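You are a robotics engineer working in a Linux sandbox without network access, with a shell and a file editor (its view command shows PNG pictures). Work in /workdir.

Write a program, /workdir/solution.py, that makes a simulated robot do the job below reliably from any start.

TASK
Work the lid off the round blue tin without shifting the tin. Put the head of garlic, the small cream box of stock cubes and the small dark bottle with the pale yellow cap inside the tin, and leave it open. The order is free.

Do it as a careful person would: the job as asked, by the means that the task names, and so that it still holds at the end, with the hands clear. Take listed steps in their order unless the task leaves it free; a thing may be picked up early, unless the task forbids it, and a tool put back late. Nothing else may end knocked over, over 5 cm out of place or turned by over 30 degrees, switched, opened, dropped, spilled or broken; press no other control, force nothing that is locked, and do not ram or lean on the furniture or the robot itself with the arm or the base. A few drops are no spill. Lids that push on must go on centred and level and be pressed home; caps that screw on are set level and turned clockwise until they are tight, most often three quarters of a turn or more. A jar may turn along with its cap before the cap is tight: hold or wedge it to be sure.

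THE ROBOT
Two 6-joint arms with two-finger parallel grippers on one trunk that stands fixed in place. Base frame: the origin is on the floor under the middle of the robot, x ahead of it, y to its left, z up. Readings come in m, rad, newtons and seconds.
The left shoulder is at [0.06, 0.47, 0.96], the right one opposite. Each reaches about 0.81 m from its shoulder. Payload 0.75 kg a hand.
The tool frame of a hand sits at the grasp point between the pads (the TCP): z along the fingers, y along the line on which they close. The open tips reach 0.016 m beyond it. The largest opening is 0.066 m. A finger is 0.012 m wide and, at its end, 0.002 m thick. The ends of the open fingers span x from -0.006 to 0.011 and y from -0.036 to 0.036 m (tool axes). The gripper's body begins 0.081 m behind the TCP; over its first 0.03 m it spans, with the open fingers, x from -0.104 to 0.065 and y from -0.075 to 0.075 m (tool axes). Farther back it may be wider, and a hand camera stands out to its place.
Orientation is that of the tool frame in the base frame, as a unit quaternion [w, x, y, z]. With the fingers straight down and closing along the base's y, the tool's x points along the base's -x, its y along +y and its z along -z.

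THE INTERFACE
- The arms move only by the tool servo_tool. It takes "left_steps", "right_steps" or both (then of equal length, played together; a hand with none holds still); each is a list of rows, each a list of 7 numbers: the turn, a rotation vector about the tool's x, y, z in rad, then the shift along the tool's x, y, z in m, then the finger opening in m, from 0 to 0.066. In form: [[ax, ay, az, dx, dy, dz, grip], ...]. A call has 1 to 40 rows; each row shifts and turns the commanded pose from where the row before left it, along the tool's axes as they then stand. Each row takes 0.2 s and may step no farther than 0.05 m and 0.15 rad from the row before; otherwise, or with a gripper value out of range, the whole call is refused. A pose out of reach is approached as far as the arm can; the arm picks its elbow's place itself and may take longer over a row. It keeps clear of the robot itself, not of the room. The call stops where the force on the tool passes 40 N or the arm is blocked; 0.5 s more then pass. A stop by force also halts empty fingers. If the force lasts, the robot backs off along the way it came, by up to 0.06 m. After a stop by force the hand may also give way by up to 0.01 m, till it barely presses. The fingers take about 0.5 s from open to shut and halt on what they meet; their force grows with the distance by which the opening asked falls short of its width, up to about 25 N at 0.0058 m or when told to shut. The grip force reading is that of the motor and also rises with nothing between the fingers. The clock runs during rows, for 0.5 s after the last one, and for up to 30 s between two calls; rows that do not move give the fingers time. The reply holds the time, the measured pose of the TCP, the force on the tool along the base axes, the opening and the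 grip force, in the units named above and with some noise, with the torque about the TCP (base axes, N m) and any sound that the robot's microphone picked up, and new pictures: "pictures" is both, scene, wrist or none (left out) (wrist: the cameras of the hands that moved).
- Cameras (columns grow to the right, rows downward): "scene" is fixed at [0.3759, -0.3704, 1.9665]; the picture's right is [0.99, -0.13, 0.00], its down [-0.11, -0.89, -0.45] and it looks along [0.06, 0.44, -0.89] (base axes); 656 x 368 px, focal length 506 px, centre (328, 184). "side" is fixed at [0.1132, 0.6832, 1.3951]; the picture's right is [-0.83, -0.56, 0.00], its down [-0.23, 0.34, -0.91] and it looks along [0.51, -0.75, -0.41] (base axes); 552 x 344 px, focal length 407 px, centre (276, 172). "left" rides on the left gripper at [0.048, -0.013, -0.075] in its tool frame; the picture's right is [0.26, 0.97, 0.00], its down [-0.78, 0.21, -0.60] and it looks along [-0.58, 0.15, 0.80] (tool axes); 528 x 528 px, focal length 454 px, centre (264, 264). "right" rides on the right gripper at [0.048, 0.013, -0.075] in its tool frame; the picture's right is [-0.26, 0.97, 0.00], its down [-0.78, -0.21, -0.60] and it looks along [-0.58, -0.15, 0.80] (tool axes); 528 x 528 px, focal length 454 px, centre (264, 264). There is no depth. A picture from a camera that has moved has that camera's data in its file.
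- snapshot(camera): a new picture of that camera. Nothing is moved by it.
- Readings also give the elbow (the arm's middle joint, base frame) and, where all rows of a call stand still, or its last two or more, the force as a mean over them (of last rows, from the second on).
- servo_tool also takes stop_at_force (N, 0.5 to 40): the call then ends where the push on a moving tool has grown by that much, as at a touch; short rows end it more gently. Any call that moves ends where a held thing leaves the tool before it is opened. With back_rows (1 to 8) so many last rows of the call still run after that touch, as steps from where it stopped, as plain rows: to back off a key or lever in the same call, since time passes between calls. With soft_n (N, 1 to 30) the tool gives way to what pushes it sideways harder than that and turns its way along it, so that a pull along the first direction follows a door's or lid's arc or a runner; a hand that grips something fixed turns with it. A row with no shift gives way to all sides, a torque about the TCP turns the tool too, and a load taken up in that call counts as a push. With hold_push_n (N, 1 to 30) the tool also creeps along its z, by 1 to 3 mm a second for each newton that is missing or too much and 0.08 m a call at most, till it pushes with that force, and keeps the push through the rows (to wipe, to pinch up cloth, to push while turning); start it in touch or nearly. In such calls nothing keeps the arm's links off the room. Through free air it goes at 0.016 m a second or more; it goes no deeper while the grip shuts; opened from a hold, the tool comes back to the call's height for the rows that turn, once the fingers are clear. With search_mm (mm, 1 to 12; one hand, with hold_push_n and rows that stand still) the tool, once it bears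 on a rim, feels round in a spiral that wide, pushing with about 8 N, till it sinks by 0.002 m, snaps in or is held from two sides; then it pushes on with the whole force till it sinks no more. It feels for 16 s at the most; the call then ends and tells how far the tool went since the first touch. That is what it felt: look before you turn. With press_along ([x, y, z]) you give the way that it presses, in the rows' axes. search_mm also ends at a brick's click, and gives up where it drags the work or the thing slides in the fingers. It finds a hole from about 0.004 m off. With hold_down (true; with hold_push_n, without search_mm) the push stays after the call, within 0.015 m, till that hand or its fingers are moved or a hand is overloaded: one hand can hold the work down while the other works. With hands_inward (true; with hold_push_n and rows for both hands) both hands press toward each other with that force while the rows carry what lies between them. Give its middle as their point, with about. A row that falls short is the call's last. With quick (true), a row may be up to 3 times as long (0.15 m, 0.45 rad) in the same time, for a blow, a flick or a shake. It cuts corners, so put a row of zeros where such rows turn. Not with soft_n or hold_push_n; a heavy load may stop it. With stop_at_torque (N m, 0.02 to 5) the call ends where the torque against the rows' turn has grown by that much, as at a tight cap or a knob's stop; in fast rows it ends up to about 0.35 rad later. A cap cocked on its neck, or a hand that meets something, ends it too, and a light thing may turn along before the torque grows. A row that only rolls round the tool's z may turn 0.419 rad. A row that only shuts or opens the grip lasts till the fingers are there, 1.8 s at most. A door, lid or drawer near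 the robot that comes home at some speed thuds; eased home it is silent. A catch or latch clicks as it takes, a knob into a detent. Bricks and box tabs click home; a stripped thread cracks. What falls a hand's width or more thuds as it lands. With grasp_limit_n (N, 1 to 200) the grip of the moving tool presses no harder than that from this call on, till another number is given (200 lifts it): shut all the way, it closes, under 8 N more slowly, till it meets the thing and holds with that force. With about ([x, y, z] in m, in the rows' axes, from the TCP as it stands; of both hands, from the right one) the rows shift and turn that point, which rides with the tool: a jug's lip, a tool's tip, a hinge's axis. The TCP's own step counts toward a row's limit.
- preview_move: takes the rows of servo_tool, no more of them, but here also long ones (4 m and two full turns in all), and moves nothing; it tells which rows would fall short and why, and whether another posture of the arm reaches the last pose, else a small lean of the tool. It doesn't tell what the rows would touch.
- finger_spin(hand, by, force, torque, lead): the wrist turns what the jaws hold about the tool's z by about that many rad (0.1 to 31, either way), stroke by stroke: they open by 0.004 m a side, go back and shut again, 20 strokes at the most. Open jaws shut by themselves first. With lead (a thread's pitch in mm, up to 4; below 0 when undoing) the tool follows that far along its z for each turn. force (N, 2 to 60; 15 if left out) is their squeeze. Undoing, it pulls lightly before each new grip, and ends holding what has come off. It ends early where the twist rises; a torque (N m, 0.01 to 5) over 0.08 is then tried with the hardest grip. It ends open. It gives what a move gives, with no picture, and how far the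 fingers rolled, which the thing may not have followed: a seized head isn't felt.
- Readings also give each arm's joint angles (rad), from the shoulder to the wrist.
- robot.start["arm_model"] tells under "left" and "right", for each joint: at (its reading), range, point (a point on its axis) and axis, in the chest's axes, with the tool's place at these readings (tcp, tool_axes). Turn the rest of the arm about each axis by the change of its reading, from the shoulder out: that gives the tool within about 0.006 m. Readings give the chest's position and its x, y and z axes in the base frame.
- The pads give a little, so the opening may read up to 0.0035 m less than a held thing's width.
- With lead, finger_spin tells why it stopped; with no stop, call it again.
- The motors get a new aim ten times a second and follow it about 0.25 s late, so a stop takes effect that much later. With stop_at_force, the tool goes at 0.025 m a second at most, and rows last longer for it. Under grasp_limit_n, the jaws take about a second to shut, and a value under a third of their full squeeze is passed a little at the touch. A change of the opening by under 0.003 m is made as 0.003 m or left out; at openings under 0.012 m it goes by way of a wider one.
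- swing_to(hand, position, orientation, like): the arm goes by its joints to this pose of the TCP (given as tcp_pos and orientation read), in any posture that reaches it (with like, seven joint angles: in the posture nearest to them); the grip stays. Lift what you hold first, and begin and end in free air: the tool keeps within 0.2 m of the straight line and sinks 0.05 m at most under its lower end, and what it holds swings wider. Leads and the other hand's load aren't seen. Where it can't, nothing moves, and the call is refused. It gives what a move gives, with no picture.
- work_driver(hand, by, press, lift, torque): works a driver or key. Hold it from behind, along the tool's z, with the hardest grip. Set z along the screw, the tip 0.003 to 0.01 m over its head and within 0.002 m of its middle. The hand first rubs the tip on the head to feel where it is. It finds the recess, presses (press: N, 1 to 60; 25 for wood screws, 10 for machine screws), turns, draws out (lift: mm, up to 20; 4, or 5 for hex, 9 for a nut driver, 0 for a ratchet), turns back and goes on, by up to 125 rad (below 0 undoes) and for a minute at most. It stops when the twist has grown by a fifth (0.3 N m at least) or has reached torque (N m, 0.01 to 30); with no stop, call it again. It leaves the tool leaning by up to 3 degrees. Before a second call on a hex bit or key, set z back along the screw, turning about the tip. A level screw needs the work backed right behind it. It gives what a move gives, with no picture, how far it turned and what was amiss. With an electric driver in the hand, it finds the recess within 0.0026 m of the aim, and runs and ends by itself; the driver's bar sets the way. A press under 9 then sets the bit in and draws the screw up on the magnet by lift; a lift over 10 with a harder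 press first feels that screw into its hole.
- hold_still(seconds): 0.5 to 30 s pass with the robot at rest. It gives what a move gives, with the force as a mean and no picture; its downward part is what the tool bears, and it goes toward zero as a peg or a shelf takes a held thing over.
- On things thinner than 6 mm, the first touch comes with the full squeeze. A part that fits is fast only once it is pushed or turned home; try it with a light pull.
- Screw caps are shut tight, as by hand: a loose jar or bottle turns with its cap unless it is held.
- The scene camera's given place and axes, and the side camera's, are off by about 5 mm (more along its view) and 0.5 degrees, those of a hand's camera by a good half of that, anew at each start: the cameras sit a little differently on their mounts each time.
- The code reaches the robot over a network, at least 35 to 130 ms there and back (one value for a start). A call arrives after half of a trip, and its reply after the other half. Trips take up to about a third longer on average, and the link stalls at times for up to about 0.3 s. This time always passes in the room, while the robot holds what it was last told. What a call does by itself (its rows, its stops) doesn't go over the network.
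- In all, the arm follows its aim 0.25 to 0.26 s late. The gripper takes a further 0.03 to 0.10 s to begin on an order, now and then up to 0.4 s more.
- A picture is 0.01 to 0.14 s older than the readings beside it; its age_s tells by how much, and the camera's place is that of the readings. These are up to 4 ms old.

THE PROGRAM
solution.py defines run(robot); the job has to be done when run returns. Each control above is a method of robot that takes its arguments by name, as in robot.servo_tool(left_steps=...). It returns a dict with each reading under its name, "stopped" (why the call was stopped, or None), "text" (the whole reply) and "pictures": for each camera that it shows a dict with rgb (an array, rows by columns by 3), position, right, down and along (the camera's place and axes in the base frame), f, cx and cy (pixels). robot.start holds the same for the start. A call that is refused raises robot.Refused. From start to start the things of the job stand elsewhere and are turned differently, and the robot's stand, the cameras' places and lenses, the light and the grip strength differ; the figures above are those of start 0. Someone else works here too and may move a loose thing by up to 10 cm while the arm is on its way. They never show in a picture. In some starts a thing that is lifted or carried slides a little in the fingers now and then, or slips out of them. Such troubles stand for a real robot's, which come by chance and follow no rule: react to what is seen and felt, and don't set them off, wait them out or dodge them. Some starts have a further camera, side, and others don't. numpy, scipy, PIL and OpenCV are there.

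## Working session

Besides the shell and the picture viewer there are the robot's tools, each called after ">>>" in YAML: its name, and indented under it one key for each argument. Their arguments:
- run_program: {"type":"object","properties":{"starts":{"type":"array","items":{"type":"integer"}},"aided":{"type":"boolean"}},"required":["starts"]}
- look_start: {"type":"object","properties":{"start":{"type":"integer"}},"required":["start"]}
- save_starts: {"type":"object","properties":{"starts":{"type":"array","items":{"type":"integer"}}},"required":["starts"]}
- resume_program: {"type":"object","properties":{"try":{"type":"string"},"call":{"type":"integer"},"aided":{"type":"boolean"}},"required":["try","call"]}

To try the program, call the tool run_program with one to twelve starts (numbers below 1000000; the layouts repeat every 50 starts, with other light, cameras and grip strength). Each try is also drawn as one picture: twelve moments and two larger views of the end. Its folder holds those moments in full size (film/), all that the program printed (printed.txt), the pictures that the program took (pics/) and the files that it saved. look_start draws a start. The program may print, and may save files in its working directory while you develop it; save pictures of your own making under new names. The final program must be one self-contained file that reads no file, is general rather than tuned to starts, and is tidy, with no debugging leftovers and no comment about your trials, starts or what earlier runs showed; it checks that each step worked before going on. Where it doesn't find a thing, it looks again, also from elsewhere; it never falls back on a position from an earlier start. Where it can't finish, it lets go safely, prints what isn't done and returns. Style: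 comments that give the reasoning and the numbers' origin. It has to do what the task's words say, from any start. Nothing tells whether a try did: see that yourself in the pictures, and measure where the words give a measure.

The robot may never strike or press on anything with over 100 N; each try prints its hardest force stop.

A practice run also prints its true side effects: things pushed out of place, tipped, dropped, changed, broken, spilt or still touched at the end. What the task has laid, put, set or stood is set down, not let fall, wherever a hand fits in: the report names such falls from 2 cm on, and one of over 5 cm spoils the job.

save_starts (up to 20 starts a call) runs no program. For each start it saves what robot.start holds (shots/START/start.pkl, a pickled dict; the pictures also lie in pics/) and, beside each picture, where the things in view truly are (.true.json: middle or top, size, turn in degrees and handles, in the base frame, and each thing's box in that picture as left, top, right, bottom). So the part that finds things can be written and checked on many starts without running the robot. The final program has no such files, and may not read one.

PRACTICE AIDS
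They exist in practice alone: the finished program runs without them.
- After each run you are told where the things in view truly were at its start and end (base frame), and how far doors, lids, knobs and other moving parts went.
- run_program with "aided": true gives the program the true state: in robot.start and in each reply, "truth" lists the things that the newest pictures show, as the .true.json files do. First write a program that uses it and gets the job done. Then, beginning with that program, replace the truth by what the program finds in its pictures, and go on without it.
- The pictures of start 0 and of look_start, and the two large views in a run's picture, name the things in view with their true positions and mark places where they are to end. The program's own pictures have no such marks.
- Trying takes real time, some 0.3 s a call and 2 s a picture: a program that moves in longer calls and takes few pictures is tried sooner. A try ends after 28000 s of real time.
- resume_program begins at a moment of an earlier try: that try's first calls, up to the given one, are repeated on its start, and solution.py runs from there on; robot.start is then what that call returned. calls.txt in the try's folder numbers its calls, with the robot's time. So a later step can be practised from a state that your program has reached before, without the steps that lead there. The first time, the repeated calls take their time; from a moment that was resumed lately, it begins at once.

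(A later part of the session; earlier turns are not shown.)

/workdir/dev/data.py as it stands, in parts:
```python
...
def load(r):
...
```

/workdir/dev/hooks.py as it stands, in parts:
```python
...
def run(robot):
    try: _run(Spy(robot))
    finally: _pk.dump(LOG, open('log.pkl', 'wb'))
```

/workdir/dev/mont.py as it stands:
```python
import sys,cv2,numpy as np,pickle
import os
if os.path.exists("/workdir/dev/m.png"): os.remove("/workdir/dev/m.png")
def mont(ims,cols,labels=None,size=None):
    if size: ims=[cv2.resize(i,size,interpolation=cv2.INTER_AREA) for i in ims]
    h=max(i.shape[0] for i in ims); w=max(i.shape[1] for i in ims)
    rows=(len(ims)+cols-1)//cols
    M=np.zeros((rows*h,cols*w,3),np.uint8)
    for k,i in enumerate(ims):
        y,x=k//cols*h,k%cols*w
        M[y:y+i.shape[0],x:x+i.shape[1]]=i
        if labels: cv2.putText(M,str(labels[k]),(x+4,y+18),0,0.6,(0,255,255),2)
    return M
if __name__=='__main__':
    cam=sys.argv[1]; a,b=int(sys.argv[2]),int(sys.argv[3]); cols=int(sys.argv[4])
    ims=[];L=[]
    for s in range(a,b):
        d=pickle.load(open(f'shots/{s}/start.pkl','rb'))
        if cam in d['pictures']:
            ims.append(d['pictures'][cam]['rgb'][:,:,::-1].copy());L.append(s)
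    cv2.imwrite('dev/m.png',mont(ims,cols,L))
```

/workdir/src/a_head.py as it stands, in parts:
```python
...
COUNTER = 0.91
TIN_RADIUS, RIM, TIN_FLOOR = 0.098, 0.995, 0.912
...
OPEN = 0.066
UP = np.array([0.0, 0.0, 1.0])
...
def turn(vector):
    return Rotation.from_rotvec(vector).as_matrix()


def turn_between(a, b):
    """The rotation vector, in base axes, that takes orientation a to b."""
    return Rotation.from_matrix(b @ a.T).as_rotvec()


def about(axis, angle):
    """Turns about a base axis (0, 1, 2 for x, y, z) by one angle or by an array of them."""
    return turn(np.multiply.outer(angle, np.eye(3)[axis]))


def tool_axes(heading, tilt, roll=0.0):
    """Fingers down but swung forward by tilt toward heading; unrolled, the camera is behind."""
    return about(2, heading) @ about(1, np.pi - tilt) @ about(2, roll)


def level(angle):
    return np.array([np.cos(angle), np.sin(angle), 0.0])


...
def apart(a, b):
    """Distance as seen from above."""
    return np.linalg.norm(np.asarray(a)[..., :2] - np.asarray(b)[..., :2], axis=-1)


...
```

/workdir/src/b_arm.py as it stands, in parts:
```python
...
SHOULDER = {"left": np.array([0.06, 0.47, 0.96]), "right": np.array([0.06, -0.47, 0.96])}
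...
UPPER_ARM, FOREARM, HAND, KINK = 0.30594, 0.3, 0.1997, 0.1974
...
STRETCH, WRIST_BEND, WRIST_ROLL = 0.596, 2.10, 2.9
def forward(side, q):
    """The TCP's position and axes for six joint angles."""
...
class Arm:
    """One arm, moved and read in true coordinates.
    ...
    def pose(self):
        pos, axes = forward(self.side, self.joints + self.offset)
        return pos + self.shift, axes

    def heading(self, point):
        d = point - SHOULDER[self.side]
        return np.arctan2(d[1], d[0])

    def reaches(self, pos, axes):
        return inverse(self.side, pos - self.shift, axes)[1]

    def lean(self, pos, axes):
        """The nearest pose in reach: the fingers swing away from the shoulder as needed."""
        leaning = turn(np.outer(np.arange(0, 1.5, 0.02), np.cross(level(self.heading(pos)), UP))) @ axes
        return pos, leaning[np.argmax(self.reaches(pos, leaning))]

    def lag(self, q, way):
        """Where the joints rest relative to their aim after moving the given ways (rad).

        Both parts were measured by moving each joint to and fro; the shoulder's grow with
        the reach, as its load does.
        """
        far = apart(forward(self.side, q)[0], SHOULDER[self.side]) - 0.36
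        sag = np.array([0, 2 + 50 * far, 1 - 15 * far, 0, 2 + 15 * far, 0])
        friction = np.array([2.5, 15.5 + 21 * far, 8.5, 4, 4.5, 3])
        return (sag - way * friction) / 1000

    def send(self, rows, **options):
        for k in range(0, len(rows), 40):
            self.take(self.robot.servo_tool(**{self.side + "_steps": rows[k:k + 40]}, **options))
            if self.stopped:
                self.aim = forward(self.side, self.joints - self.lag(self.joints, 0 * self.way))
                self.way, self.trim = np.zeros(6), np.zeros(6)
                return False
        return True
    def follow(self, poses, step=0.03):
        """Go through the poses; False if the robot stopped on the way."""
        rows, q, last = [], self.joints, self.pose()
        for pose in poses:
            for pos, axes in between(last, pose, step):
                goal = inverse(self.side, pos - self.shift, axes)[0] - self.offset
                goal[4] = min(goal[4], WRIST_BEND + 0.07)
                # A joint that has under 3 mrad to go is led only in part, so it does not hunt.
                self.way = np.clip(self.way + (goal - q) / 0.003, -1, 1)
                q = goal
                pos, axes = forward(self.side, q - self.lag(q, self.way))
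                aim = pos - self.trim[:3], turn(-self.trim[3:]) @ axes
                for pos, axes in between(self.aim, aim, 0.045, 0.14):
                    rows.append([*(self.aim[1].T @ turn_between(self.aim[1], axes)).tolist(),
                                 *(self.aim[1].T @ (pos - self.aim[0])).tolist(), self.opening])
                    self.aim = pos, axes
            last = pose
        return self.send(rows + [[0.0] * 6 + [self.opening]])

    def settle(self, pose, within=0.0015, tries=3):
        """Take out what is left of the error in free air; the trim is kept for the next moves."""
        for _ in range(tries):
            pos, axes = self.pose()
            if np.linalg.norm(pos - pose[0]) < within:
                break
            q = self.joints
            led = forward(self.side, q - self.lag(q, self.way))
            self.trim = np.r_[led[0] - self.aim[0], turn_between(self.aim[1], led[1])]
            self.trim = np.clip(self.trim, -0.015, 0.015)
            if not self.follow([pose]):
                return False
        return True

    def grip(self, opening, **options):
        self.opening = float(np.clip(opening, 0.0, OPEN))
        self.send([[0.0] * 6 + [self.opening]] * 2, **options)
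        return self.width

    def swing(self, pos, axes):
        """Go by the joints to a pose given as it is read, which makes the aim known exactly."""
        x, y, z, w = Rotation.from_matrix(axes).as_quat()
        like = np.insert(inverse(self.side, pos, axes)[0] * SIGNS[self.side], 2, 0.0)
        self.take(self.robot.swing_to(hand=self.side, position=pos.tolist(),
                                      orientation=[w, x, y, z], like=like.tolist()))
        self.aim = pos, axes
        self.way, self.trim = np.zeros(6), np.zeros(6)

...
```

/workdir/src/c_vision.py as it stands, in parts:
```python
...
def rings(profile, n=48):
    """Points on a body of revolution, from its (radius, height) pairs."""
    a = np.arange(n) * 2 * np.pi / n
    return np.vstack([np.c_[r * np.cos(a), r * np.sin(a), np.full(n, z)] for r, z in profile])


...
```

>>> run_program:
  starts: [0,2,3,4]
  aided: true

```text
start 0: the program ran to its end; ended at 47 s after 43 calls; force stops 0; side effects: biscuit tin/cap is still touched; picture: runs/009_start0/film.png
truly, at the start (base frame, m): biscuit tin middle [0.49, 0.03, 0.952], turned -90.0 degrees; bottle of vanilla essence middle [0.748, 0.17, 0.965], turned 18.0 degrees; head of garlic middle [0.371, -0.126, 0.933], turned 113.0 degrees; box of stock cubes middle [0.407, 0.257, 0.935], turned -114.0 degrees; lid middle [0.49, 0.03, 0.998], turned -90.0 degrees; rice cooker lever middle [0.533, -0.362, 0.974], slid to -0.0 (shut 0.0, open 0.016); rice cooker lid middle [0.69, -0.34, 1.135], turned -90.0 degrees; rice cooker pot middle [0.69, -0.34, 1.033], turned -90.0 degrees; rice cooker middle [0.684, -0.341, 1.005], turned -82.0 degrees
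truly, at the end (base frame, m): biscuit tin middle [0.49, 0.03, 0.952], turned -90.0 degrees; bottle of vanilla essence middle [0.748, 0.17, 0.965], turned 18.0 degrees; head of garlic middle [0.371, -0.126, 0.933], turned 113.0 degrees; box of stock cubes middle [0.407, 0.257, 0.935], turned -114.0 degrees; lid middle [0.492, 0.03, 1.032], turned -90.0 degrees; jar of honey middle [0.73, -0.01, 0.962], turned -75.0 degrees; cumin jar middle [0.73, 0.07, 0.955], turned -75.0 degrees; jar of instant coffee middle [0.81, 0.05, 0.972], turned -75.0 degrees; third counter drawer middle [0.521, -0.052, 0.731], slid to 0.0 (shut 0.0, open 0.37); bottle of soy sauce middle [0.81, -0.06, 1.027], turned -75.0 degrees; rice cooker lever middle [0.533, -0.362, 0.974], slid to -0.0 (shut 0.0, open 0.016); bottle of chilli sauce middle [0.84, 0.11, 0.985], turned -75.0 degrees; jar of annatto paste middle [0.825, 0.18, 0.952], turned -75.0 degrees; tin of peas middle [0.82, 0.255, 0.952], turned -75.0 degrees; rice cooker pot middle [0.69, -0.34, 1.033], turned -90.0 degrees; rice cooker middle [0.684, -0.341, 1.005], turned -82.0 degrees
truly, parts that move: rice cooker lever slides from 0 (shut) to 16 (open) mm: -0 at the start, -0 to -0 on the way, -0 at the end; third counter drawer slides from 0 (shut) to 370 (open) mm: 0 at the start, 0 to 0 on the way, 0 at the end
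shut hand [0. 0. 0.] w 0.0202 biscuit [0. 0. 0.] t0 lid [0. 0. 0.] t0 
up0.006 hand [-0.   0.   4.8] w 0.0202 biscuit [0. 0. 0.] t0 lid [0. 0. 4.] t0 pop
up0.016 hand [ 0.6  1.2 24.7] w 0.0202 biscuit [0. 0. 0.] t0 lid [ 0.  0. 24.] t1 
up0.04 hand [ 1.5 -0.3 34.8] w 0.0202 biscuit [0. 0. 0.] t0 lid [ 2.  0. 34.] t0 
tilt 28.64788975654115

start 2: the program ran to its end; ended at 46 s after 42 calls; force stops 0; side effects: biscuit tin/cap is still touched; picture: runs/009_start2/film.png
truly, at the start (base frame, m): biscuit tin middle [0.44, -0.12, 0.952], turned -90.0 degrees; bottle of vanilla essence middle [0.672, 0.048, 0.965], turned -104.0 degrees; head of garlic middle [0.32, -0.269, 0.933], turned 56.0 degrees; box of stock cubes middle [0.349, 0.181, 0.935], turned -135.0 degrees; lid middle [0.44, -0.12, 0.998], turned -90.0 degrees
truly, at the end (base frame, m): biscuit tin middle [0.439, -0.12, 0.952], turned -90.0 degrees; bottle of vanilla essence middle [0.672, 0.048, 0.965], turned -104.0 degrees; head of garlic middle [0.32, -0.269, 0.933], turned 56.0 degrees; box of stock cubes middle [0.349, 0.181, 0.935], turned -135.0 degrees; lid middle [0.44, -0.119, 1.033], turned -90.0 degrees; jar of honey middle [0.68, -0.16, 0.962], turned -75.0 degrees; cumin jar middle [0.68, -0.08, 0.955], turned -75.0 degrees; rice cooker lever middle [0.483, -0.512, 0.974], slid to -0.0 (shut 0.0, open 0.016); jar of instant coffee middle [0.76, -0.1, 0.972], turned -75.0 degrees; bottle of soy sauce middle [0.76, -0.21, 1.027], turned -75.0 degrees; bottle of chilli sauce middle [0.79, -0.04, 0.985], turned -75.0 degrees; rice cooker lid middle [0.64, -0.49, 1.135], turned -90.0 degrees; jar of annatto paste middle [0.775, 0.03, 0.952], turned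 -75.0 degrees; rice cooker pot middle [0.64, -0.49, 1.033], turned -90.0 degrees; rice cooker middle [0.634, -0.491, 1.005], turned -82.0 degrees; tin of peas middle [0.77, 0.105, 0.952], turned -75.0 degrees
truly, parts that move: rice cooker lever slides from 0 (shut) to 16 (open) mm: -0 at the start, -0 to -0 on the way, -0 at the end; third counter drawer slides from 0 (shut) to 370 (open) mm: 0 at the start, 0 to 0 on the way, 0 at the end
shut hand [0. 0. 0.] w 0.0201 biscuit [-1.  0.  0.] t0 lid [-1.  0.  0.] t0 
up0.006 hand [-0.4  0.6 11.4] w 0.0201 biscuit [-1.  0.  0.] t0 lid [-1.  1. 11.] t0 pop
up0.016 hand [-0.8  1.2 18.9] w 0.0201 biscuit [-1.  0.  0.] t0 lid [-1.  2. 19.] t0 
up0.04 hand [ 0.4  0.2 35.4] w 0.0201 biscuit [-1.  0.  0.] t0 lid [ 0.  1. 35.] t1 
tilt 49.274370381250776

start 3: the program ran to its end; ended at 45 s after 39 calls; force stops 0; side effects: biscuit tin/cap is still touched; picture: runs/009_start3/film.png
truly, at the start (base frame, m): biscuit tin middle [0.49, -0.07, 0.952], turned -90.0 degrees; bottle of vanilla essence middle [0.659, 0.102, 0.965], turned 124.0 degrees; head of garlic middle [0.371, -0.268, 0.933], turned -132.0 degrees; box of stock cubes middle [0.587, 0.183, 0.935], turned 137.0 degrees; lid middle [0.49, -0.07, 0.998], turned -90.0 degrees
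truly, at the end (base frame, m): biscuit tin middle [0.49, -0.069, 0.952], turned -90.0 degrees; bottle of vanilla essence middle [0.659, 0.102, 0.965], turned 124.0 degrees; head of garlic middle [0.371, -0.268, 0.933], turned -132.0 degrees; box of stock cubes middle [0.587, 0.183, 0.935], turned 137.0 degrees; lid middle [0.492, -0.071, 1.027], turned -90.0 degrees; jar of honey middle [0.73, -0.11, 0.962], turned -75.0 degrees; cumin jar middle [0.73, -0.03, 0.955], turned -75.0 degrees; jar of instant coffee middle [0.81, -0.05, 0.972], turned -75.0 degrees; rice cooker lever middle [0.533, -0.462, 0.974], slid to -0.0 (shut 0.0, open 0.016); bottle of soy sauce middle [0.81, -0.16, 1.027], turned -75.0 degrees; bottle of chilli sauce middle [0.84, 0.01, 0.985], turned -75.0 degrees; jar of annatto paste middle [0.825, 0.08, 0.952], turned -75.0 degrees; tin of peas middle [0.82, 0.155, 0.952], turned -75.0 degrees; rice cooker pot middle [0.69, -0.44, 1.033], turned -90.0 degrees; rice cooker middle [0.684, -0.441, 1.005], turned -82.0 degrees; rice cooker lid middle [0.69, -0.44, 1.135], turned -90.0 degrees
truly, parts that move: rice cooker lever slides from 0 (shut) to 16 (open) mm: -0 at the start, -0 to -0 on the way, -0 at the end; third counter drawer slides from 0 (shut) to 370 (open) mm: 0 at the start, 0 to 0 on the way, 0 at the end
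shut hand [0. 0. 0.] w 0.0201 biscuit [0. 0. 0.] t0 lid [0. 0. 0.] t0 
up0.006 hand [-0.3  0.4  0.2] w 0.0201 biscuit [0. 1. 0.] t0 lid [0. 1. 0.] t0 
up0.016 hand [0.2 0.2 7. ] w 0.0201 biscuit [0. 1. 0.] t0 lid [0. 1. 7.] t0 pop
up0.04 hand [ 1.2 -0.9 30. ] w 0.0201 biscuit [0. 1. 0.] t0 lid [ 2. -1. 30.] t0 
tilt 46.98253920072748

start 4: the program ran to its end; ended at 46 s after 40 calls; force stops 0; side effects: biscuit tin/cap is still touched; picture: runs/009_start4/film.png
truly, at the start (base frame, m): biscuit tin middle [0.44, 0.08, 0.952], turned -90.0 degrees; bottle of vanilla essence middle [0.613, 0.181, 0.965], turned -39.0 degrees; head of garlic middle [0.379, -0.168, 0.933], turned 16.0 degrees; box of stock cubes middle [0.436, 0.269, 0.935], turned 126.0 degrees; lid middle [0.44, 0.08, 0.998], turned -90.0 degrees; rice cooker lever middle [0.483, -0.312, 0.974], slid to -0.0 (shut 0.0, open 0.016); rice cooker lid middle [0.64, -0.29, 1.135], turned -90.0 degrees; rice cooker pot middle [0.64, -0.29, 1.033], turned -90.0 degrees; rice cooker middle [0.634, -0.291, 1.005], turned -82.0 degrees
truly, at the end (base frame, m): biscuit tin middle [0.44, 0.08, 0.952], turned -90.0 degrees; bottle of vanilla essence middle [0.613, 0.181, 0.965], turned -39.0 degrees; head of garlic middle [0.379, -0.168, 0.933], turned 16.0 degrees; box of stock cubes middle [0.436, 0.269, 0.935], turned 126.0 degrees; lid middle [0.442, 0.079, 1.037], turned -90.0 degrees; jar of honey middle [0.68, 0.04, 0.962], turned -75.0 degrees; cumin jar middle [0.68, 0.12, 0.955], turned -75.0 degrees; jar of instant coffee middle [0.76, 0.1, 0.972], turned -75.0 degrees; bottle of soy sauce middle [0.76, -0.01, 1.027], turned -75.0 degrees; rice cooker lever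 middle [0.483, -0.312, 0.974], slid to -0.0 (shut 0.0, open 0.016); bottle of chilli sauce middle [0.79, 0.16, 0.985], turned -75.0 degrees; jar of annatto paste middle [0.775, 0.23, 0.952], turned -75.0 degrees; tin of peas middle [0.77, 0.305, 0.952], turned -75.0 degrees; rice cooker pot middle [0.64, -0.29, 1.033], turned -90.0 degrees; rice cooker middle [0.634, -0.291, 1.005], turned -82.0 degrees; rice cooker lid middle [0.64, -0.29, 1.135], turned -90.0 degrees
truly, parts that move: rice cooker lever slides from 0 (shut) to 16 (open) mm: -0 at the start, -0 to -0 on the way, -0 at the end; third counter drawer slides from 0 (shut) to 370 (open) mm: 0 at the start, 0 to 0 on the way, 0 at the end
shut hand [0. 0. 0.] w 0.0201 biscuit [0. 0. 0.] t0 lid [1. 0. 0.] t0 pop
up0.006 hand [-0.2  1.   4.9] w 0.0201 biscuit [0. 0. 0.] t0 lid [0. 1. 5.] t0 
up0.016 hand [ 0.6  0.2 15.8] w 0.0201 biscuit [0. 0. 0.] t0 lid [ 1.  0. 15.] t0 
up0.04 hand [ 1.8  0.2 38.7] w 0.0201 biscuit [0. 0. 0.] t0 lid [ 2.  0. 39.] t0 
tilt 11.459155902616466
```

```bash
cd /workdir; cat runs/009_start3/dbg.txt; grep -h -E "swing|cal|eye|lid " runs/009_start{0,2,4}/dbg.txt | grep -v biscuit | cut -c1-170
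```

```text
[1] swing [ 4.5 -0.5 -2.7] [-3.3 21.2 -6. ]
[3] swing [ 4.6 -0.3 -3.8] [ 6.9 22.4  4.5]
[7]   go r [ 439.1 -161.2 1131.1] tilt 17 err [ 3.3  1.8 -8.8] [-0.4  0.7 -0.1] trim [0. 0. 0.] w 0.066
[10]   go r [ 386.9  -86.8 1131.1] tilt 17 err [ 1.4  2.  -9.9] [-0.8  0.4  0.2] trim [0. 0. 0.] w 0.066
[12]   go r [ 408.8 -124.6 1147.8] tilt 11 err [ 1.5  2.6 -8.5] [-0.7  0.9  0.1] trim [0. 0. 0.] w 0.066
[12] eye each [array([-3.8,  1.5,  4.3]), array([-3.4,  1.5,  4. ]), array([-3.5,  1.1,  3.3])]
[12] cal right True [-0.9 -0.   0.1  3.8 -0.2 -3.8] [ 0.8 -5.3  2.8] 0.44248107457611635
[16]   go r [ 270. -520. 1170.] tilt 8 err [ 1.8  0.8 -3.8] [0.1 0.8 0.3] trim [0. 0. 0.] w 0.066
[20]   go l [ 364.1  -25.3 1102.6] tilt 30 err [  0.9  -0.7 -12.4] [ 1.1  0.5 -0.1] trim [0. 0. 0.] w 0.066
[23]   go l [ 448.2   49.9 1110.4] tilt 27 err [  2.   -2.1 -11.1] [0.6 0.5 0.3] trim [0. 0. 0.] w 0.066
[25]   go l [ 399.2   19.3 1124.3] tilt 23 err [ 2.3 -1.6 -8.8] [0.9 0.4 0.1] trim [0. 0. 0.] w 0.066
[25] eye each [array([-3.2,  4.9,  1.8]), array([-2.2,  4. ,  1.1]), array([-2.4,  4.3,  0.9])]
[25] cal left True [ 0.1 -0.1 -0.1 -1.  -0.5  2.4] [-1.7  3.   1.2] 0.3753415195578269
[27]   go l [ 446.7  -15.6 1077.6] tilt 46 err [ 0.5  0.9 -9.3] [0.8 0.5 0.1] trim [0. 0. 0.] w 0.066
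[28]   go l [ 446.7  -15.6 1077.6] tilt 47 err [ 0.8 -0.6  0.9] [-0.   0.2  0.1] trim [ 0.6  0.7 -9.3] w 0.066
[28] lid 0.09 [-0.6 -0.6  1.3] 1.0 0.325
[28] cal [ 0.1 -0.1 -0.1 -1.  -0.5  2.4] [-1.7  3.   1.1] 0.37506335648351685
[29]   go l [ 469.4  -44.2 1043.5] tilt 47 err [ 0.2  0.2 -4. ] [0.2 0.2 0.1] trim [ 0.6  0.7 -9.3] w 0.066
[30]   go l [ 469.4  -44.2 1043.5] tilt 47 err [ 0.5 -1.1  0.4] [-0.  -0.2 -0.2] trim [  0.7   0.9 -13.3] w 0.066
[30] lid 0.04 [-0.9 -0.5  2.1] 1.0 0.1625
[34]   go l [ 487.7  -67.1 1016.2] tilt 47 err [-1.2  0.7  2.3] [-0.  -0.2 -0.3] trim [  0.7   0.9 -13.3] w 0.04
[34]   go l [ 487.7  -67.1 1016.2] tilt 47 err [ 0.9 -0.7  2.5] [0.  0.  0.1] trim [ -0.4   1.6 -11. ] w 0.04
[36]   go l [ 487.7  -67.1 1016.2] tilt 47 err [ 0.2 -0.9  1.8] [-0.3 -0.4 -0.2] trim [ 0.5  0.9 -8.5] w 0.04
[36]   go l [ 487.7  -67.1 1016.2] tilt 48 err [ 0.3 -0.5  2.7] [-0.5 -0.2  0.1] trim [ 0.6  0.1 -6.7] w 0.04
[38] w 0.0201 [-0.1 -0.4  2.4]
[38] shut hand [0. 0. 0.] w 0.0201 biscuit [0. 0. 0.] t0 lid [0. 0. 0.] t0
[39]   go l [ 487.6  -67.5 1024.7] tilt 46 err [-0.3  0.4 -5.8] [0.3 0.5 0.1] trim [ 0.6  0.1 -6.7] w 0.0201
[39] up0.006 hand [-0.3  0.4  0.2] w 0.0201 biscuit [0. 1. 0.] t0 lid [0. 1. 0.] t0
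[42] HEARD ['heard: pop']
[42]   go l [ 487.6  -67.5 1034.7] tilt 46 err [ 0.2  0.2 -9. ] [0.9 0.7 0. ] trim [ 0.6  0.1 -6.7] w 0.0201
[42] up0.016 hand [0.2 0.2 7. ] w 0.0201 biscuit [0. 1. 0.] t0 lid [0. 1. 7.] t0
[45]   go l [ 487.6  -67.5 1058.7] tilt 46 err [  1.2  -0.9 -10. ] [1.  0.8 0. ] trim [ 0.6  0.1 -6.7] w 0.0201
[45] up0.04 hand [ 1.2 -0.9 30. ] w 0.0201 biscuit [0. 1. 0.] t0 lid [ 2. -1. 30.] t0
[2] swing [ 3.   0.  -2.8] [-2.7 18.3 -2. ]
[3] swing [ 3.9  1.1 -3.2] [ 3.5 22.2  8. ]
[13] eye each [array([-3.6,  1.4,  2.1]), array([-2.8,  0.9,  1.6]), array([-3.2,  1. ,  1.4])]
[13] cal right True [ 0.5  0.6 -0.1 -0.7 -2.4 -3.5] [-6.2 -3.8  3.1] 0.5774230038566943
[25] eye each [array([ 2. , -2.6, -0. ]), array([ 2.2, -4.1, -0.8]), array([ 2.3, -2.6,  0. ])]
[25] cal left True [-0.1  0.5 -0.5 -0.4 -1.2 -1. ] [-3.6  3.3  2.3] 0.3877127731355012
[30] lid 0.09 [-0.5 -0.7  1.1] 1.0 0.29583333333333334
[30] cal [-0.1  0.5 -0.5 -0.4 -1.2 -1. ] [-3.6  3.3  2.3] 0.38554953817002713
[34] lid 0.04 [-0.7 -0.4  1.8] 1.0 0.11666666666666667
[1] swing [ 4.4 -0.4 -2.7] [-8.5 28.2 -5.5]
[3] swing [ 4.   0.  -3.6] [ 8.8 25.1  2.9]
[12] eye each [array([-2.9,  1. ,  2.1]), array([-2.4,  0.1,  2.1]), array([-2.1, -0.2,  2. ])]
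[12] cal right True [-1.1  0.1  0.2  2.9  1.1 -0.2] [ 3.3 -5.   3.6] 0.7472928910325406
[24] eye each [array([ 4.9, -2.8, -3.5]), array([ 4.3, -3.3, -3.6]), array([ 4.5, -3. , -3.4])]
[24] cal left True [ 0.1  0.1  0.5  0.5  1.  -0.1] [ 1.  -0.5  3. ] 0.43648520771886457
[30] lid 0.09 [0.6 0.6 0.3] 1.0 0.275
[30] cal [ 0.1  0.1  0.5  0.5  1.  -0.1] [ 1.  -0.5  3.1] 0.44271560826924505
[33] lid 0.04 [0.1 0.1 0.6] 1.0 0.11666666666666667
[2] swing [ 3.9  0.4 -3.6] [-8.8 25.  -0.9]
[3] swing [ 4.1  0.5 -4.1] [ 6.6 29.7  9.7]
[13] eye each [array([-0.7, -2. ,  0.2]), array([ 0.3, -2.8, -0.7]), array([-0. , -1.8,  0.8])]
[13] cal right True [-0.4  0.1 -0.3  0.1  1.6 -1.5] [ 2.3  0.7 -0.3] 0.9094406858448191
[26] eye each [array([-1.7,  0.8,  0.5]), array([-1.5,  0.4, -0. ]), array([-1.5,  0.5,  0. ])]
[26] cal left True [-0.6  0.7 -0.2  2.3 -0.3  1.2] [-3.6 -1.   2.7] 0.5214000505215245
[30] lid 0.09 [-0.5  0.1 -0.3] 1.0 0.325
[30] cal [-0.6  0.7 -0.2  2.3 -0.3  1.2] [-3.6 -1.   2.7] 0.5216576217140614
[34] lid 0.04 [-0.6 -0.1  0. ] 1.0 0.14583333333333334
```

```bash
cd /workdir; cat > dev/ml.py <<'EOF'
import sys,pickle,cv2,glob
from mont import mont
# usage: ml.py cols scale filter run...   (filter: comma list of tag parts or #index)
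cols=int(sys.argv[1]); sc=float(sys.argv[2]); flt=sys.argv[3].split(',')
ims=[];lab=[]
for r in sys.argv[4:]:
  for d in sorted(glob.glob(f'runs/{r}')):
    L=pickle.load(open(f'{d}/log.pkl','rb'))
    for i,e in enumerate(L):
        if any((f in e['tag']+' '+e['cam']) or f==f'#{i}' or f==f'#{i-len(L)}' for f in flt):
            ims.append(cv2.resize(e['pic']['rgb'][:,:,::-1],None,fx=sc,fy=sc,interpolation=cv2.INTER_AREA)); lab.append(f"{d.split('start')[1]}:{i} {e['cam'][0]}")
cv2.imwrite('dev/m.png',mont(ims,cols,lab))
print(len(ims))
EOF
python dev/ml.py 6 0.55 '#7,#8,#9,#12,#16,#15' 009_start2 009_start4
```

```text
12
```

View /workdir/dev/m.png

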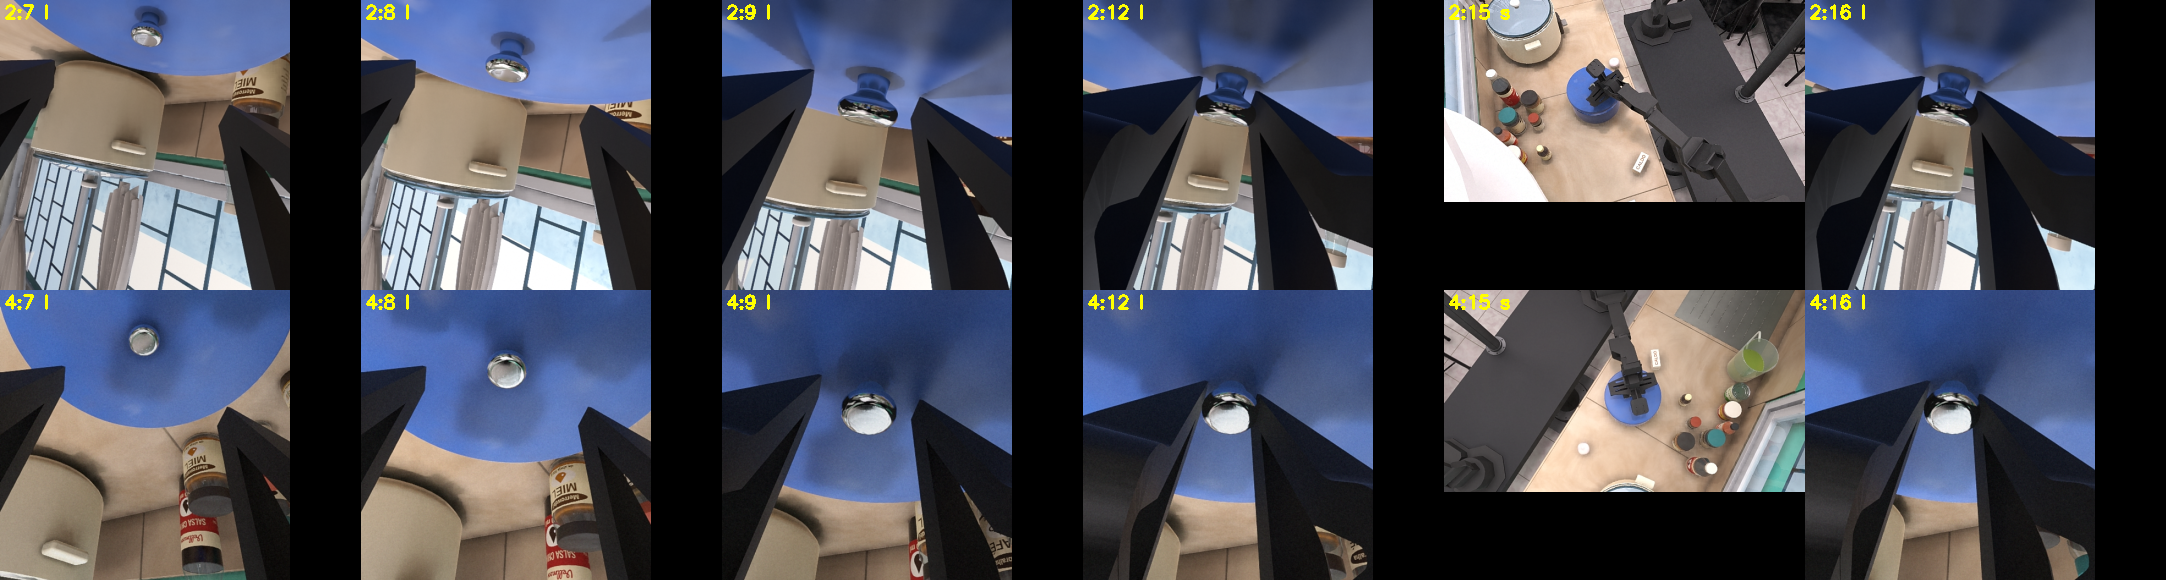

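```bash
cd /workdir/src; python - <<'EOF'
s=open('b_arm.py').read()
s=s.replace('''        """Go by the joints to a pose given as it is read, which makes the aim known exactly."""''','''        """Go by the joints to a pose as it is read; the aim then starts anew from the reading."""''')
s=s.replace('''        self.aim = pos, axes
        self.way, self.trim = np.zeros(6), np.zeros(6)

    def look''','''        self.aim = forward(self.side, self.joints)
        self.way, self.trim = np.zeros(6), np.zeros(6)

    def look''')
a=s.index('    def lean(self'); b=s.index('    def lag(self')
s=s[:a]+'''    def lean(self, pos, axes):
        """Bring poses into reach by swinging the fingers away from the shoulder."""
        pos, axes = np.broadcast_arrays(np.asarray(pos)[..., None], axes)
        pos, axes = pos[..., 0], axes.copy()
        out = np.cross(pos - SHOULDER[self.side], UP)
        out /= np.linalg.norm(out, axis=-1, keepdims=True)
        flat_pos, flat_out, flat = pos.reshape(-1, 3), out.reshape(-1, 3), axes.reshape(-1, 3, 3)
        left = np.arange(len(flat))
        for _ in range(30):
            left = left[~self.reaches(flat_pos[left], flat[left])]
            if not len(left):
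                break
            flat[left] = turn(0.03 * flat_out[left]) @ flat[left]
        return pos, axes

    def pull_in(self, pos, axes):
        """Bring poses into reach by moving them level toward the shoulder, then by leaning."""
        wrist = pos - self.shift - axes[..., 2] * HAND - SHOULDER[self.side]
        room = np.sqrt(np.maximum((STRETCH - 0.001) ** 2 - wrist[..., 2:] ** 2, 0.01))
        excess = np.maximum(1 - room / np.linalg.norm(wrist[..., :2], axis=-1, keepdims=True), 0)
        return self.lean(pos - excess * wrist * [1, 1, 0], axes)

'''+s[b:]
a=s.index('    def settle(self'); b=s.index('    def grip(self')
s=s[:a]+'''    def settle(self, pose, across=0.0015):
        """Take out what is left of the error, in free air. Up and down the shoulder's friction
        is large, and steps under 2.5 mm do not move it."""
        for _ in range(2):
            miss = self.pose()[0] - pose[0]
            if np.linalg.norm(miss[:2]) < across and abs(miss[2]) < 0.0025:
                break
            led = forward(self.side, self.joints - self.lag(self.joints, self.way))
            trim = np.r_[led[0] - self.aim[0], turn_between(self.aim[1], led[1])]
            self.trim = np.clip(trim, -0.02, 0.02)
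            if not self.follow([pose]):
                return False
        return True

'''+s[b:]
s=s.replace('''    def heading(self, point):
        d = point - SHOULDER[self.side]
        return np.arctan2(d[1], d[0])''','''    def heading(self, point):
        d = point - SHOULDER[self.side]
        return np.arctan2(d[..., 1], d[..., 0])''')
open('b_arm.py','w').write(s)
s=open('a_head.py').read()
s=s.replace('''    return Rotation.from_rotvec(vector).as_matrix()''','''    """The rotation matrix of a rotation vector, or of each in an array of them."""
    vector = np.array(vector, float)
    return Rotation.from_rotvec(vector.reshape(-1, 3)).as_matrix().reshape(vector.shape + (3,))''')
open('a_head.py','w').write(s)
EOF
cat > d_plan.py <<'EOF'
# ------------------------------------------------------------------------------- the planning

def along(corners, spacing):
    """Points along a line through the corners."""
    corners = np.asarray(corners, float)
    return np.vstack([np.linspace(a, b, int(np.linalg.norm(b - a) / spacing) + 2)[:-1]
                      for a, b in zip(corners, corners[1:])] + [corners[-1:]])


def hand_points(opening):
    """Points on those edges of the hand that can come near something, in tool axes."""
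    finger = np.vstack([along([[0.009, 0.003, 0.016], [0.017, 0.024, -0.03], [0.028, 0.026, -0.06]], 0.009),
                        along([[-0.003, 0.003, 0.016], [-0.018, 0.024, -0.03], [-0.03, 0.026, -0.06]], 0.012),
                        along([[0.009, 0.0, 0.016], [0.028, 0.0, -0.058]], 0.009)]) + [0, opening / 2, 0]
    half = np.vstack([finger,
                      along([[0.03, 0.0, -0.075], [0.03, 0.075, -0.075], [-0.03, 0.075, -0.075]], 0.015),
                      along([[0.04, 0.025, -0.073], [0.065, 0.025, -0.078], [0.065, 0.008, -0.078]], 0.012),
                      along([[0.065, 0.02, -0.095], [0.065, 0.02, -0.14], [0.04, 0.02, -0.22]], 0.025),
                      along([[-0.05, 0.03, -0.085], [-0.11, 0.03, -0.095], [-0.11, 0.03, -0.14]], 0.02)])
    return np.vstack([half, half * [1, -1, 1]])


class Solid:
    """Something that stands on the counter: a rounded rectangle up to a height, or its wall."""

    def __init__(self, centre, radius, top, half=(0.0, 0.0), heading=0.0, hollow=False):
        self.centre, self.radius, self.top = np.asarray(centre)[:2], radius, top
        self.half, self.axes, self.hollow = np.asarray(half), about(2, heading)[:2, :2], hollow

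    def distance(self, points):
        out = np.maximum(np.abs((points[..., :2] - self.centre) @ self.axes) - self.half, 0)
        side = np.hypot(out[..., 0], out[..., 1]) - self.radius
        if self.hollow:
            side = np.abs(side) - 0.002
        above = points[..., 2] - self.top
        return np.hypot(np.maximum(side, 0), np.maximum(above, 0)) + np.minimum(np.maximum(side, above), 0)


def carried(points, pos, axes):
    """Where points given in tool axes lie, for each of an array of poses."""
    return pos[..., None, :] + points @ np.swapaxes(axes, -1, -2)


def room(points, solids):
    """The least distance to any solid, for each entry along the first axis."""
    points = points.reshape(len(points), -1, 3)
    return np.min([solid.distance(points).min(axis=1) for solid in solids], axis=0)


def tightness(gap):
    """What a gap costs. Poses are good to about 3 mm, so the cost rises steeply below 1 cm."""
    return np.exp(np.minimum((0.008 - gap) / 0.004, 12)) + 0.5 * np.exp(-np.maximum(gap, 0) / 0.02)


def grid(*values):
    return [v.ravel() for v in np.meshgrid(*values, indexing="ij")]


class Plan:
    """A way for one arm: poses from the highest to the one where the fingers shut or open."""

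    def __init__(self, arm, pos, axes, cost, gap):
        self.arm, self.poses, self.cost, self.gap = arm, list(zip(pos, axes)), cost, gap


def cheapest(arm, pos, axes, cost, gap):
    k = np.argmin(cost)
    return Plan(arm, pos[k], axes[k], cost[k], gap[k])


def plan_pick(arm, thing, tilt, solids):
    """The best way down to the thing with the given tilt of the hand, or None."""
    pos, axes, cost = thing.grasps(arm, tilt)
    fine = arm.reaches(pos, axes) & arm.reaches(pos + 0.012 * UP, axes)
    if not fine.any():
        return None
    pos, axes, cost = pos[fine, None], axes[fine, None], cost[fine]
    # The last 7 cm go between the fingers' own direction and the vertical, which keeps the
    # thing in the camera's view; the way up with the thing goes as straight as the reach allows.
    back = UP - axes[..., 2]
    back /= np.linalg.norm(back, axis=-1, keepdims=True)
    down = arm.pull_in(pos + back * np.array([[0.07], [0.035], [0.0]]), axes)
    up = arm.pull_in(pos + UP * np.array([[0.0], [0.03], [0.06], [0.09], [0.12]]), axes)
    hand = np.concatenate([carried(hand_points(thing.opening), *down), carried(hand_points(thing.width), *up)], 1)
    load = thing.pos + thing.hull @ thing.axes.T + (up[0] - pos)[:, 1:, None]
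    gap = np.minimum(room(hand, solids), hand[..., 2].min(axis=(1, 2)) - COUNTER + 0.004)
    # Jars and the cooker stand at the back and are not known one by one. So no part of the
    # hand should go farther back than the thing itself, nor come in from the side.
    behind = np.maximum((hand[..., 0] - thing.pos[0]).max(axis=(1, 2)) - 0.03, 0)
    cost = (cost + tightness(gap) + tightness(room(load, solids) + 0.005) + thing.crowding * behind
            + 1e3 * ~arm.reaches(*down).all(axis=1))
    return cheapest(arm, *down, cost, gap)


def plan_put(arm, thing, held, tin, solids):
    """The best way down into the tin. held is the thing's pose in tool axes, and the
    hand's axes that would leave it as it stood."""
    offset, twist, upright = held
    body = offset + thing.hull @ twist.T
    outward = upright[:, 2] - upright[:, 0] * np.sign(upright[2, 2]) * -1
    radius, angle, aside, tip = grid(np.arange(0.0, 0.066, 0.011), thing.slot + np.radians(np.arange(-120, 121, 15)),
                                     np.arange(-0.45, 0.46, 0.15), thing.tips)
    spot = tin[:2] + radius[:, None] * np.c_[np.cos(angle), np.sin(angle)]
    heading = arm.heading(np.c_[spot, 0 * radius]) + aside
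    facing = np.arctan2(upright[0, 1] * -1, upright[1, 1])
    axes = about(2, heading) @ about(1, -tip) @ about(2, -facing) @ upright
    lowest = (body @ axes[:, 2].T).min(axis=0)
    pos = np.c_[spot - (axes @ offset)[:, :2], TIN_FLOOR - lowest]
    cost = (thing.tip_cost * np.abs(tip) + 0.5 * aside ** 2
            + 12 * apart(spot, tin + 0.05 * level(thing.slot)))
    fine = arm.reaches(pos, axes) & arm.reaches(pos + 0.015 * UP, axes)
    if not fine.any():
        return None
    # Only the likeliest places are worth the full check of the way down.
    first = (cost[fine] + tightness(room(carried(body, pos[fine], axes[fine]), solids))
             + tightness(room(carried(hand_points(thing.release), pos[fine], axes[fine]), solids)))
    keep = np.flatnonzero(fine)[np.argsort(first)[:60]]
    rises = np.array([[RIM - TIN_FLOOR + 0.025], [0.085], [0.065], [0.045], [0.025], [0.0]])
    way = arm.lean(pos[keep, None] + UP * rises, axes[keep, None])
    gaps = room(carried(hand_points(thing.release), *way), solids), room(carried(body, *way), solids)
    cost = cost[keep] + tightness(gaps[0]) + tightness(gaps[1]) + 1e3 * ~arm.reaches(*way).all(axis=1)
    return cheapest(arm, *way, cost, np.minimum(*gaps))


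EOF
sed -i '/outward = upright/d' d_plan.py
cat > c_things.py <<'EOF'
# -------------------------------------------------------------------------------- the things

class Thing:
    """A thing of the job. pos is its middle, axes how it is turned."""

    tips, tip_cost = (0.0,), 0.0
    crowding = 10.0

    def __init__(self):
        self.pos, self.axes = None, np.eye(3)

    def held(self, pos, axes):
        """Its pose in the axes of a hand that shuts on it there; the jaws centre it."""
        return ((self.pos - pos) @ axes) * [1, 0, 1], axes.T @ self.axes, axes


class Garlic(Thing):
    name = "head of garlic"
    width, opening, release = 0.046, OPEN, 0.060
    hull = rings([(0.010, -0.023), (0.020, -0.016), (0.024, -0.004), (0.020, 0.009), (0.004, 0.023)], 10)
    slot = np.radians(240)
    tilts = np.arange(0.3, 0.75, 0.1)
    tips, tip_cost = (0.0, -0.1, -0.2, -0.3, -0.4), 0.5

    def solid(self):
        return Solid(self.pos, 0.025, self.pos[2] + 0.02)

    def grasps(self, arm, tilt):
        aside, roll = grid(np.arange(-0.9, 0.91, 0.15), np.arange(-1.2, 1.21, 0.4))
        axes = tool_axes(arm.heading(self.pos) + aside, tilt, roll)
        return self.pos - 0.002 * UP - axes @ [0.002, 0, 0.005], axes, 0.5 * aside ** 2 + roll ** 2


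class Box(Thing):
    name = "box of stock cubes"
    half = np.array([0.035, 0.015, 0.025])
    width, opening, release = 0.030, 0.058, 0.042
    hull = np.array(grid([-1, -0.5, 0, 0.5, 1], [-1, 1], [-1, 0, 1])).T * half
    slot = np.radians(120)
    tilts = np.arange(0.0, 0.65, 0.1)
    tips, tip_cost = (0.0, -0.07, 0.07, -0.14, 0.14), 5.0

    def solid(self):
        return Solid(self.pos, 0.0, self.pos[2] + 0.025, self.half[:2], np.arctan2(self.axes[1, 0], self.axes[0, 0]))

    def grasps(self, arm, tilt):
        flip, sway, ahead = grid([0, np.pi], np.arange(-0.4, 0.41, 0.05), [0.0, 0.008])
        heading = np.arctan2(self.axes[1, 0], self.axes[0, 0]) + flip
        axes = about(2, heading) @ about(0, sway) @ tool_axes(0.0, tilt)
        point = self.pos + 0.012 * UP + ahead[:, None] * about(2, heading)[..., 0]
        aside = 1 - np.cos(heading - arm.heading(self.pos))
        return point - axes @ [0.002, 0, 0.007], axes, 8 * np.abs(sway) + 0.3 * aside + 20 * ahead


class Bottle(Thing):
    name = "bottle of vanilla essence"
    width, opening, release = 0.020, 0.048, 0.042
    hull = rings([(0.019, -0.055), (0.019, -0.035), (0.019, -0.012), (0.019, 0.012), (0.0105, 0.055)], 10)
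    slot = 0.0
    tilts = np.arange(0.3, 1.2, 0.05)
    tips, tip_cost = (0.0, -0.05, 0.05), 20.0
    crowding = 60.0

    def solid(self):
        return Solid(self.pos, 0.019, self.pos[2] + 0.055)

    def grasps(self, arm, tilt):
        aside = np.arange(-0.8, 0.81, 0.1)
        axes = tool_axes(arm.heading(self.pos) + aside, tilt)
        return self.pos + 0.046 * UP - axes @ [0.002, 0, 0.004], axes, 0.5 * aside ** 2


EOF
cat > /workdir/dev/t14.py <<'EOF'
import json,time,sys
exec(''.join(open(f'/workdir/src/{n}.py').read() for n in 'a_head b_arm c_vision d_plan c_things'.split()))
class R: start={s+k:v for s in SHOULDER for k,v in (('_joint angles',[0,0,0,1,0,1,0]),('_width',.066))}
arms=[Arm(R,s) for s in SHOULDER]
LAY=json.load(open('dev/layouts.json'))
LAY['x']=dict(tin=[.49,-.12],box=[.58,.15,50],gar=[.5,-.27,0],bot=[.65,0.0,0])
LAY['y']=dict(tin=[.54,.08],box=[.6,.25,70],gar=[.55,-.07,0],bot=[.7,0.22,0])
for s,l in LAY.items():
    tin=np.r_[l['tin'],RIM]; T=[]
    for c,k,z in ((Box,'box',.935),(Garlic,'gar',.933),(Bottle,'bot',.965)):
        t=c(); t.pos=np.r_[l[k][:2],z]; t.axes=about(2,np.radians(l[k][2])); T.append(t)
    o=f'{s:>2}'; t0=time.time()
    for t in T:
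        solids=[Solid(tin,0.097,RIM,hollow=True)]+[u.solid() for u in T if u is not t]
        best=None
        for a in arms:
            for tilt in t.tilts:
                p=plan_pick(a,t,tilt,solids)
                if p is None or (best and p.cost>best[0]): continue
                h=t.held(*p.poses[-1]); q=plan_put(a,t,h,tin,solids)
                if q and (best is None or p.cost+q.cost<best[0]): best=(p.cost+q.cost,p,q,tilt,h)
        if not best: o+=' | NONE'; continue
        c,p,q,tilt,h=best; P,A=q.poses[-1]; t.pos=P+A@h[0]; t.axes=A@h[1]; d=t.pos-tin
        tl=lambda A:np.degrees(np.arccos(-A[2,2]))
        o+=f' | {p.arm.side[0]} {p.cost:4.1f}+{q.cost:4.1f} t{tl(p.poses[-1][1]):2.0f}>{tl(q.poses[0][1]):2.0f}>{tl(A):2.0f} g{p.gap*1000:3.0f},{q.gap*1000:3.0f} r{np.hypot(*d[:2])*1000:2.0f}@{np.degrees(np.arctan2(d[1],d[0])):4.0f}'
    print(o,f'{time.time()-t0:.1f}s')
EOF
cd /workdir; python dev/t14.py
```

```text
 0 | l  0.9+ 0.6 t11>22>11 g 31, 23 r22@ 135 | l  0.8+ 2.7 t40>37>29 g 12,  7 r44@ -45 | l  0.0+ 1.2 t63>63>63 g 86, 13 r55@  45 1.3s
 1 | l  0.8+ 0.6 t11>11>11 g 31, 23 r22@ 135 | l  0.7+ 1.6 t40>29>29 g 12, 14 r55@ -75 | l  0.0+ 0.6 t49>49>49 g 74, 18 r55@   0 2.6s
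 2 | l  0.6+ 7.2 t34>48>38 g 30,  1 r22@ 120 | r  0.7+ 3.5 t40>23>23 g 12,  6 r55@  -0 | l  0.0+ 1.7 t60>74>60 g 91, 11 r44@ -75 1.1s
 3 | l  0.5+ 4.9 t23>41>31 g 30,  3 r22@ 120 | r  1.1+ 4.1 t17> 7> 0 g 12,  6 r44@-150 | l  0.0+ 0.9 t63>70>63 g 78, 16 r55@ -15 1.3s
 4 | l  0.6+ 0.6 t11>11>11 g 31, 23 r22@ 135 | r  0.7+ 9.5 t40>40>40 g 12, -0 r55@ -90 | l  0.1+ 0.6 t49>49>49 g 47, 18 r55@   0 2.4s
 5 | l  0.8+ 1.3 t23>33>23 g 21, 10 r22@ 135 | r  1.1+ 3.0 t17> 2> 6 g 12,  6 r44@-135 | l  0.1+ 0.6 t52>58>52 g 39, 18 r55@   0 1.8s
 6 | l  0.7+ 1.3 t23>33>23 g 30, 10 r22@ 135 | r  1.1+ 2.7 t17> 2> 6 g 12,  7 r44@-135 | l  0.0+ 0.6 t52>57>52 g 71, 18 r55@   0 1.7s
 7 | l  1.2+ 0.6 t11>11>11 g 22, 23 r22@ 135 | r  0.7+ 9.5 t40>40>40 g 12, -0 r55@ -90 | l  0.0+ 0.6 t54>54>54 g 75, 18 r55@   0 2.6s
 8 | l  0.4+ 3.7 t34>41>30 g 30,  4 r22@ 135 | r  0.7+ 9.3 t40>25>23 g 12, -0 r55@-105 | l  0.0+ 0.8 t63>70>63 g 86, 16 r55@   0 0.9s
 9 | l  0.7+ 1.3 t23>33>23 g 30, 10 r22@ 135 | r  1.0+ 2.9 t17> 2> 6 g 12,  7 r44@-135 | l  0.0+ 0.6 t52>57>52 g 92, 18 r55@   0 1.7s
10 | l  0.7+ 4.9 t23>41>31 g 30,  3 r22@ 120 | r  1.0+ 3.9 t17> 7> 0 g 12,  6 r44@-135 | l  0.1+ 0.9 t63>70>63 g 49, 16 r55@ -15 1.1s
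11 | l 11.3+ 1.1 t23>24>19 g -1, 16 r22@ 120 | r  1.0+ 2.8 t17> 9> 0 g 12,  6 r44@-120 | l  0.3+ 0.7 t49>49>49 g 21, 17 r55@ -15 2.4s
12 | l  0.6+ 1.3 t23>31>23 g 30, 10 r22@ 120 | r  0.9+ 6.4 t29>18> 6 g 12,  2 r44@-150 | l  0.0+ 0.6 t57>62>57 g 73, 17 r55@   0 1.8s
13 | l  0.8+ 0.6 t11>11>11 g 26, 23 r22@ 135 | l  5.3+ 1.6 t40>29>29 g  2, 14 r55@ -45 | l  0.1+ 0.9 t43>43>43 g 49, 18 r55@  30 2.8s
14 | l  0.6+ 0.8 t17>24>17 g 30, 17 r22@ 120 | r  1.0+ 4.3 t17> 9> 0 g 12,  6 r44@-105 | l  0.0+ 0.6 t52>52>52 g 71, 19 r55@   0 1.6s
15 | l  0.8+ 0.6 t11>11>11 g 31, 23 r22@ 135 | r  0.7+ 9.5 t40>40>40 g 12, -0 r55@ -90 | l  0.0+ 0.6 t43>43>43 g 64, 18 r55@   0 2.4s
16 | l  0.7+ 0.6 t11>13>11 g 31, 22 r22@ 120 | r  0.7+ 8.8 t40>23>23 g 12, -0 r55@-120 | l  0.0+ 0.6 t46>46>46 g 52, 17 r55@   0 2.1s
17 | l  0.6+ 0.8 t17>24>17 g 30, 17 r22@ 120 | r  1.3+ 4.4 t17> 9> 0 g 12,  5 r44@-150 | l  0.2+ 0.6 t49>49>49 g 32, 18 r55@   0 1.7s
18 | l  0.5+ 1.3 t23>31>23 g 30, 10 r22@ 120 | r  0.9+ 6.5 t29>18> 6 g 12,  2 r44@-150 | l  0.3+ 0.6 t52>55>52 g 23, 17 r55@   0 1.4s
19 | l  0.7+ 0.6 t11>13>11 g 31, 22 r22@ 120 | r  0.8+ 8.8 t40>23>23 g 12, -0 r55@-120 | l  0.0+ 0.6 t52>52>52 g 87, 17 r55@   0 2.6s
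 x | l  2.0+ 7.7 t36>54>44 g 23,  1 r22@ 105 | r  1.3+ 1.6 t17> 2> 6 g 12, 11 r44@-135 | l  0.1+ 1.6 t63>66>63 g 44, 13 r55@  45 0.9s
 y | l  2.1+ 0.9 t14>25>14 g 20, 16 r22@ 150 | r  0.9+ 9.6 t34>41>34 g 12, -0 r55@-135 | l  0.0+ 0.5 t46>48>46 g 54, 20 r55@   0 1.3s
```

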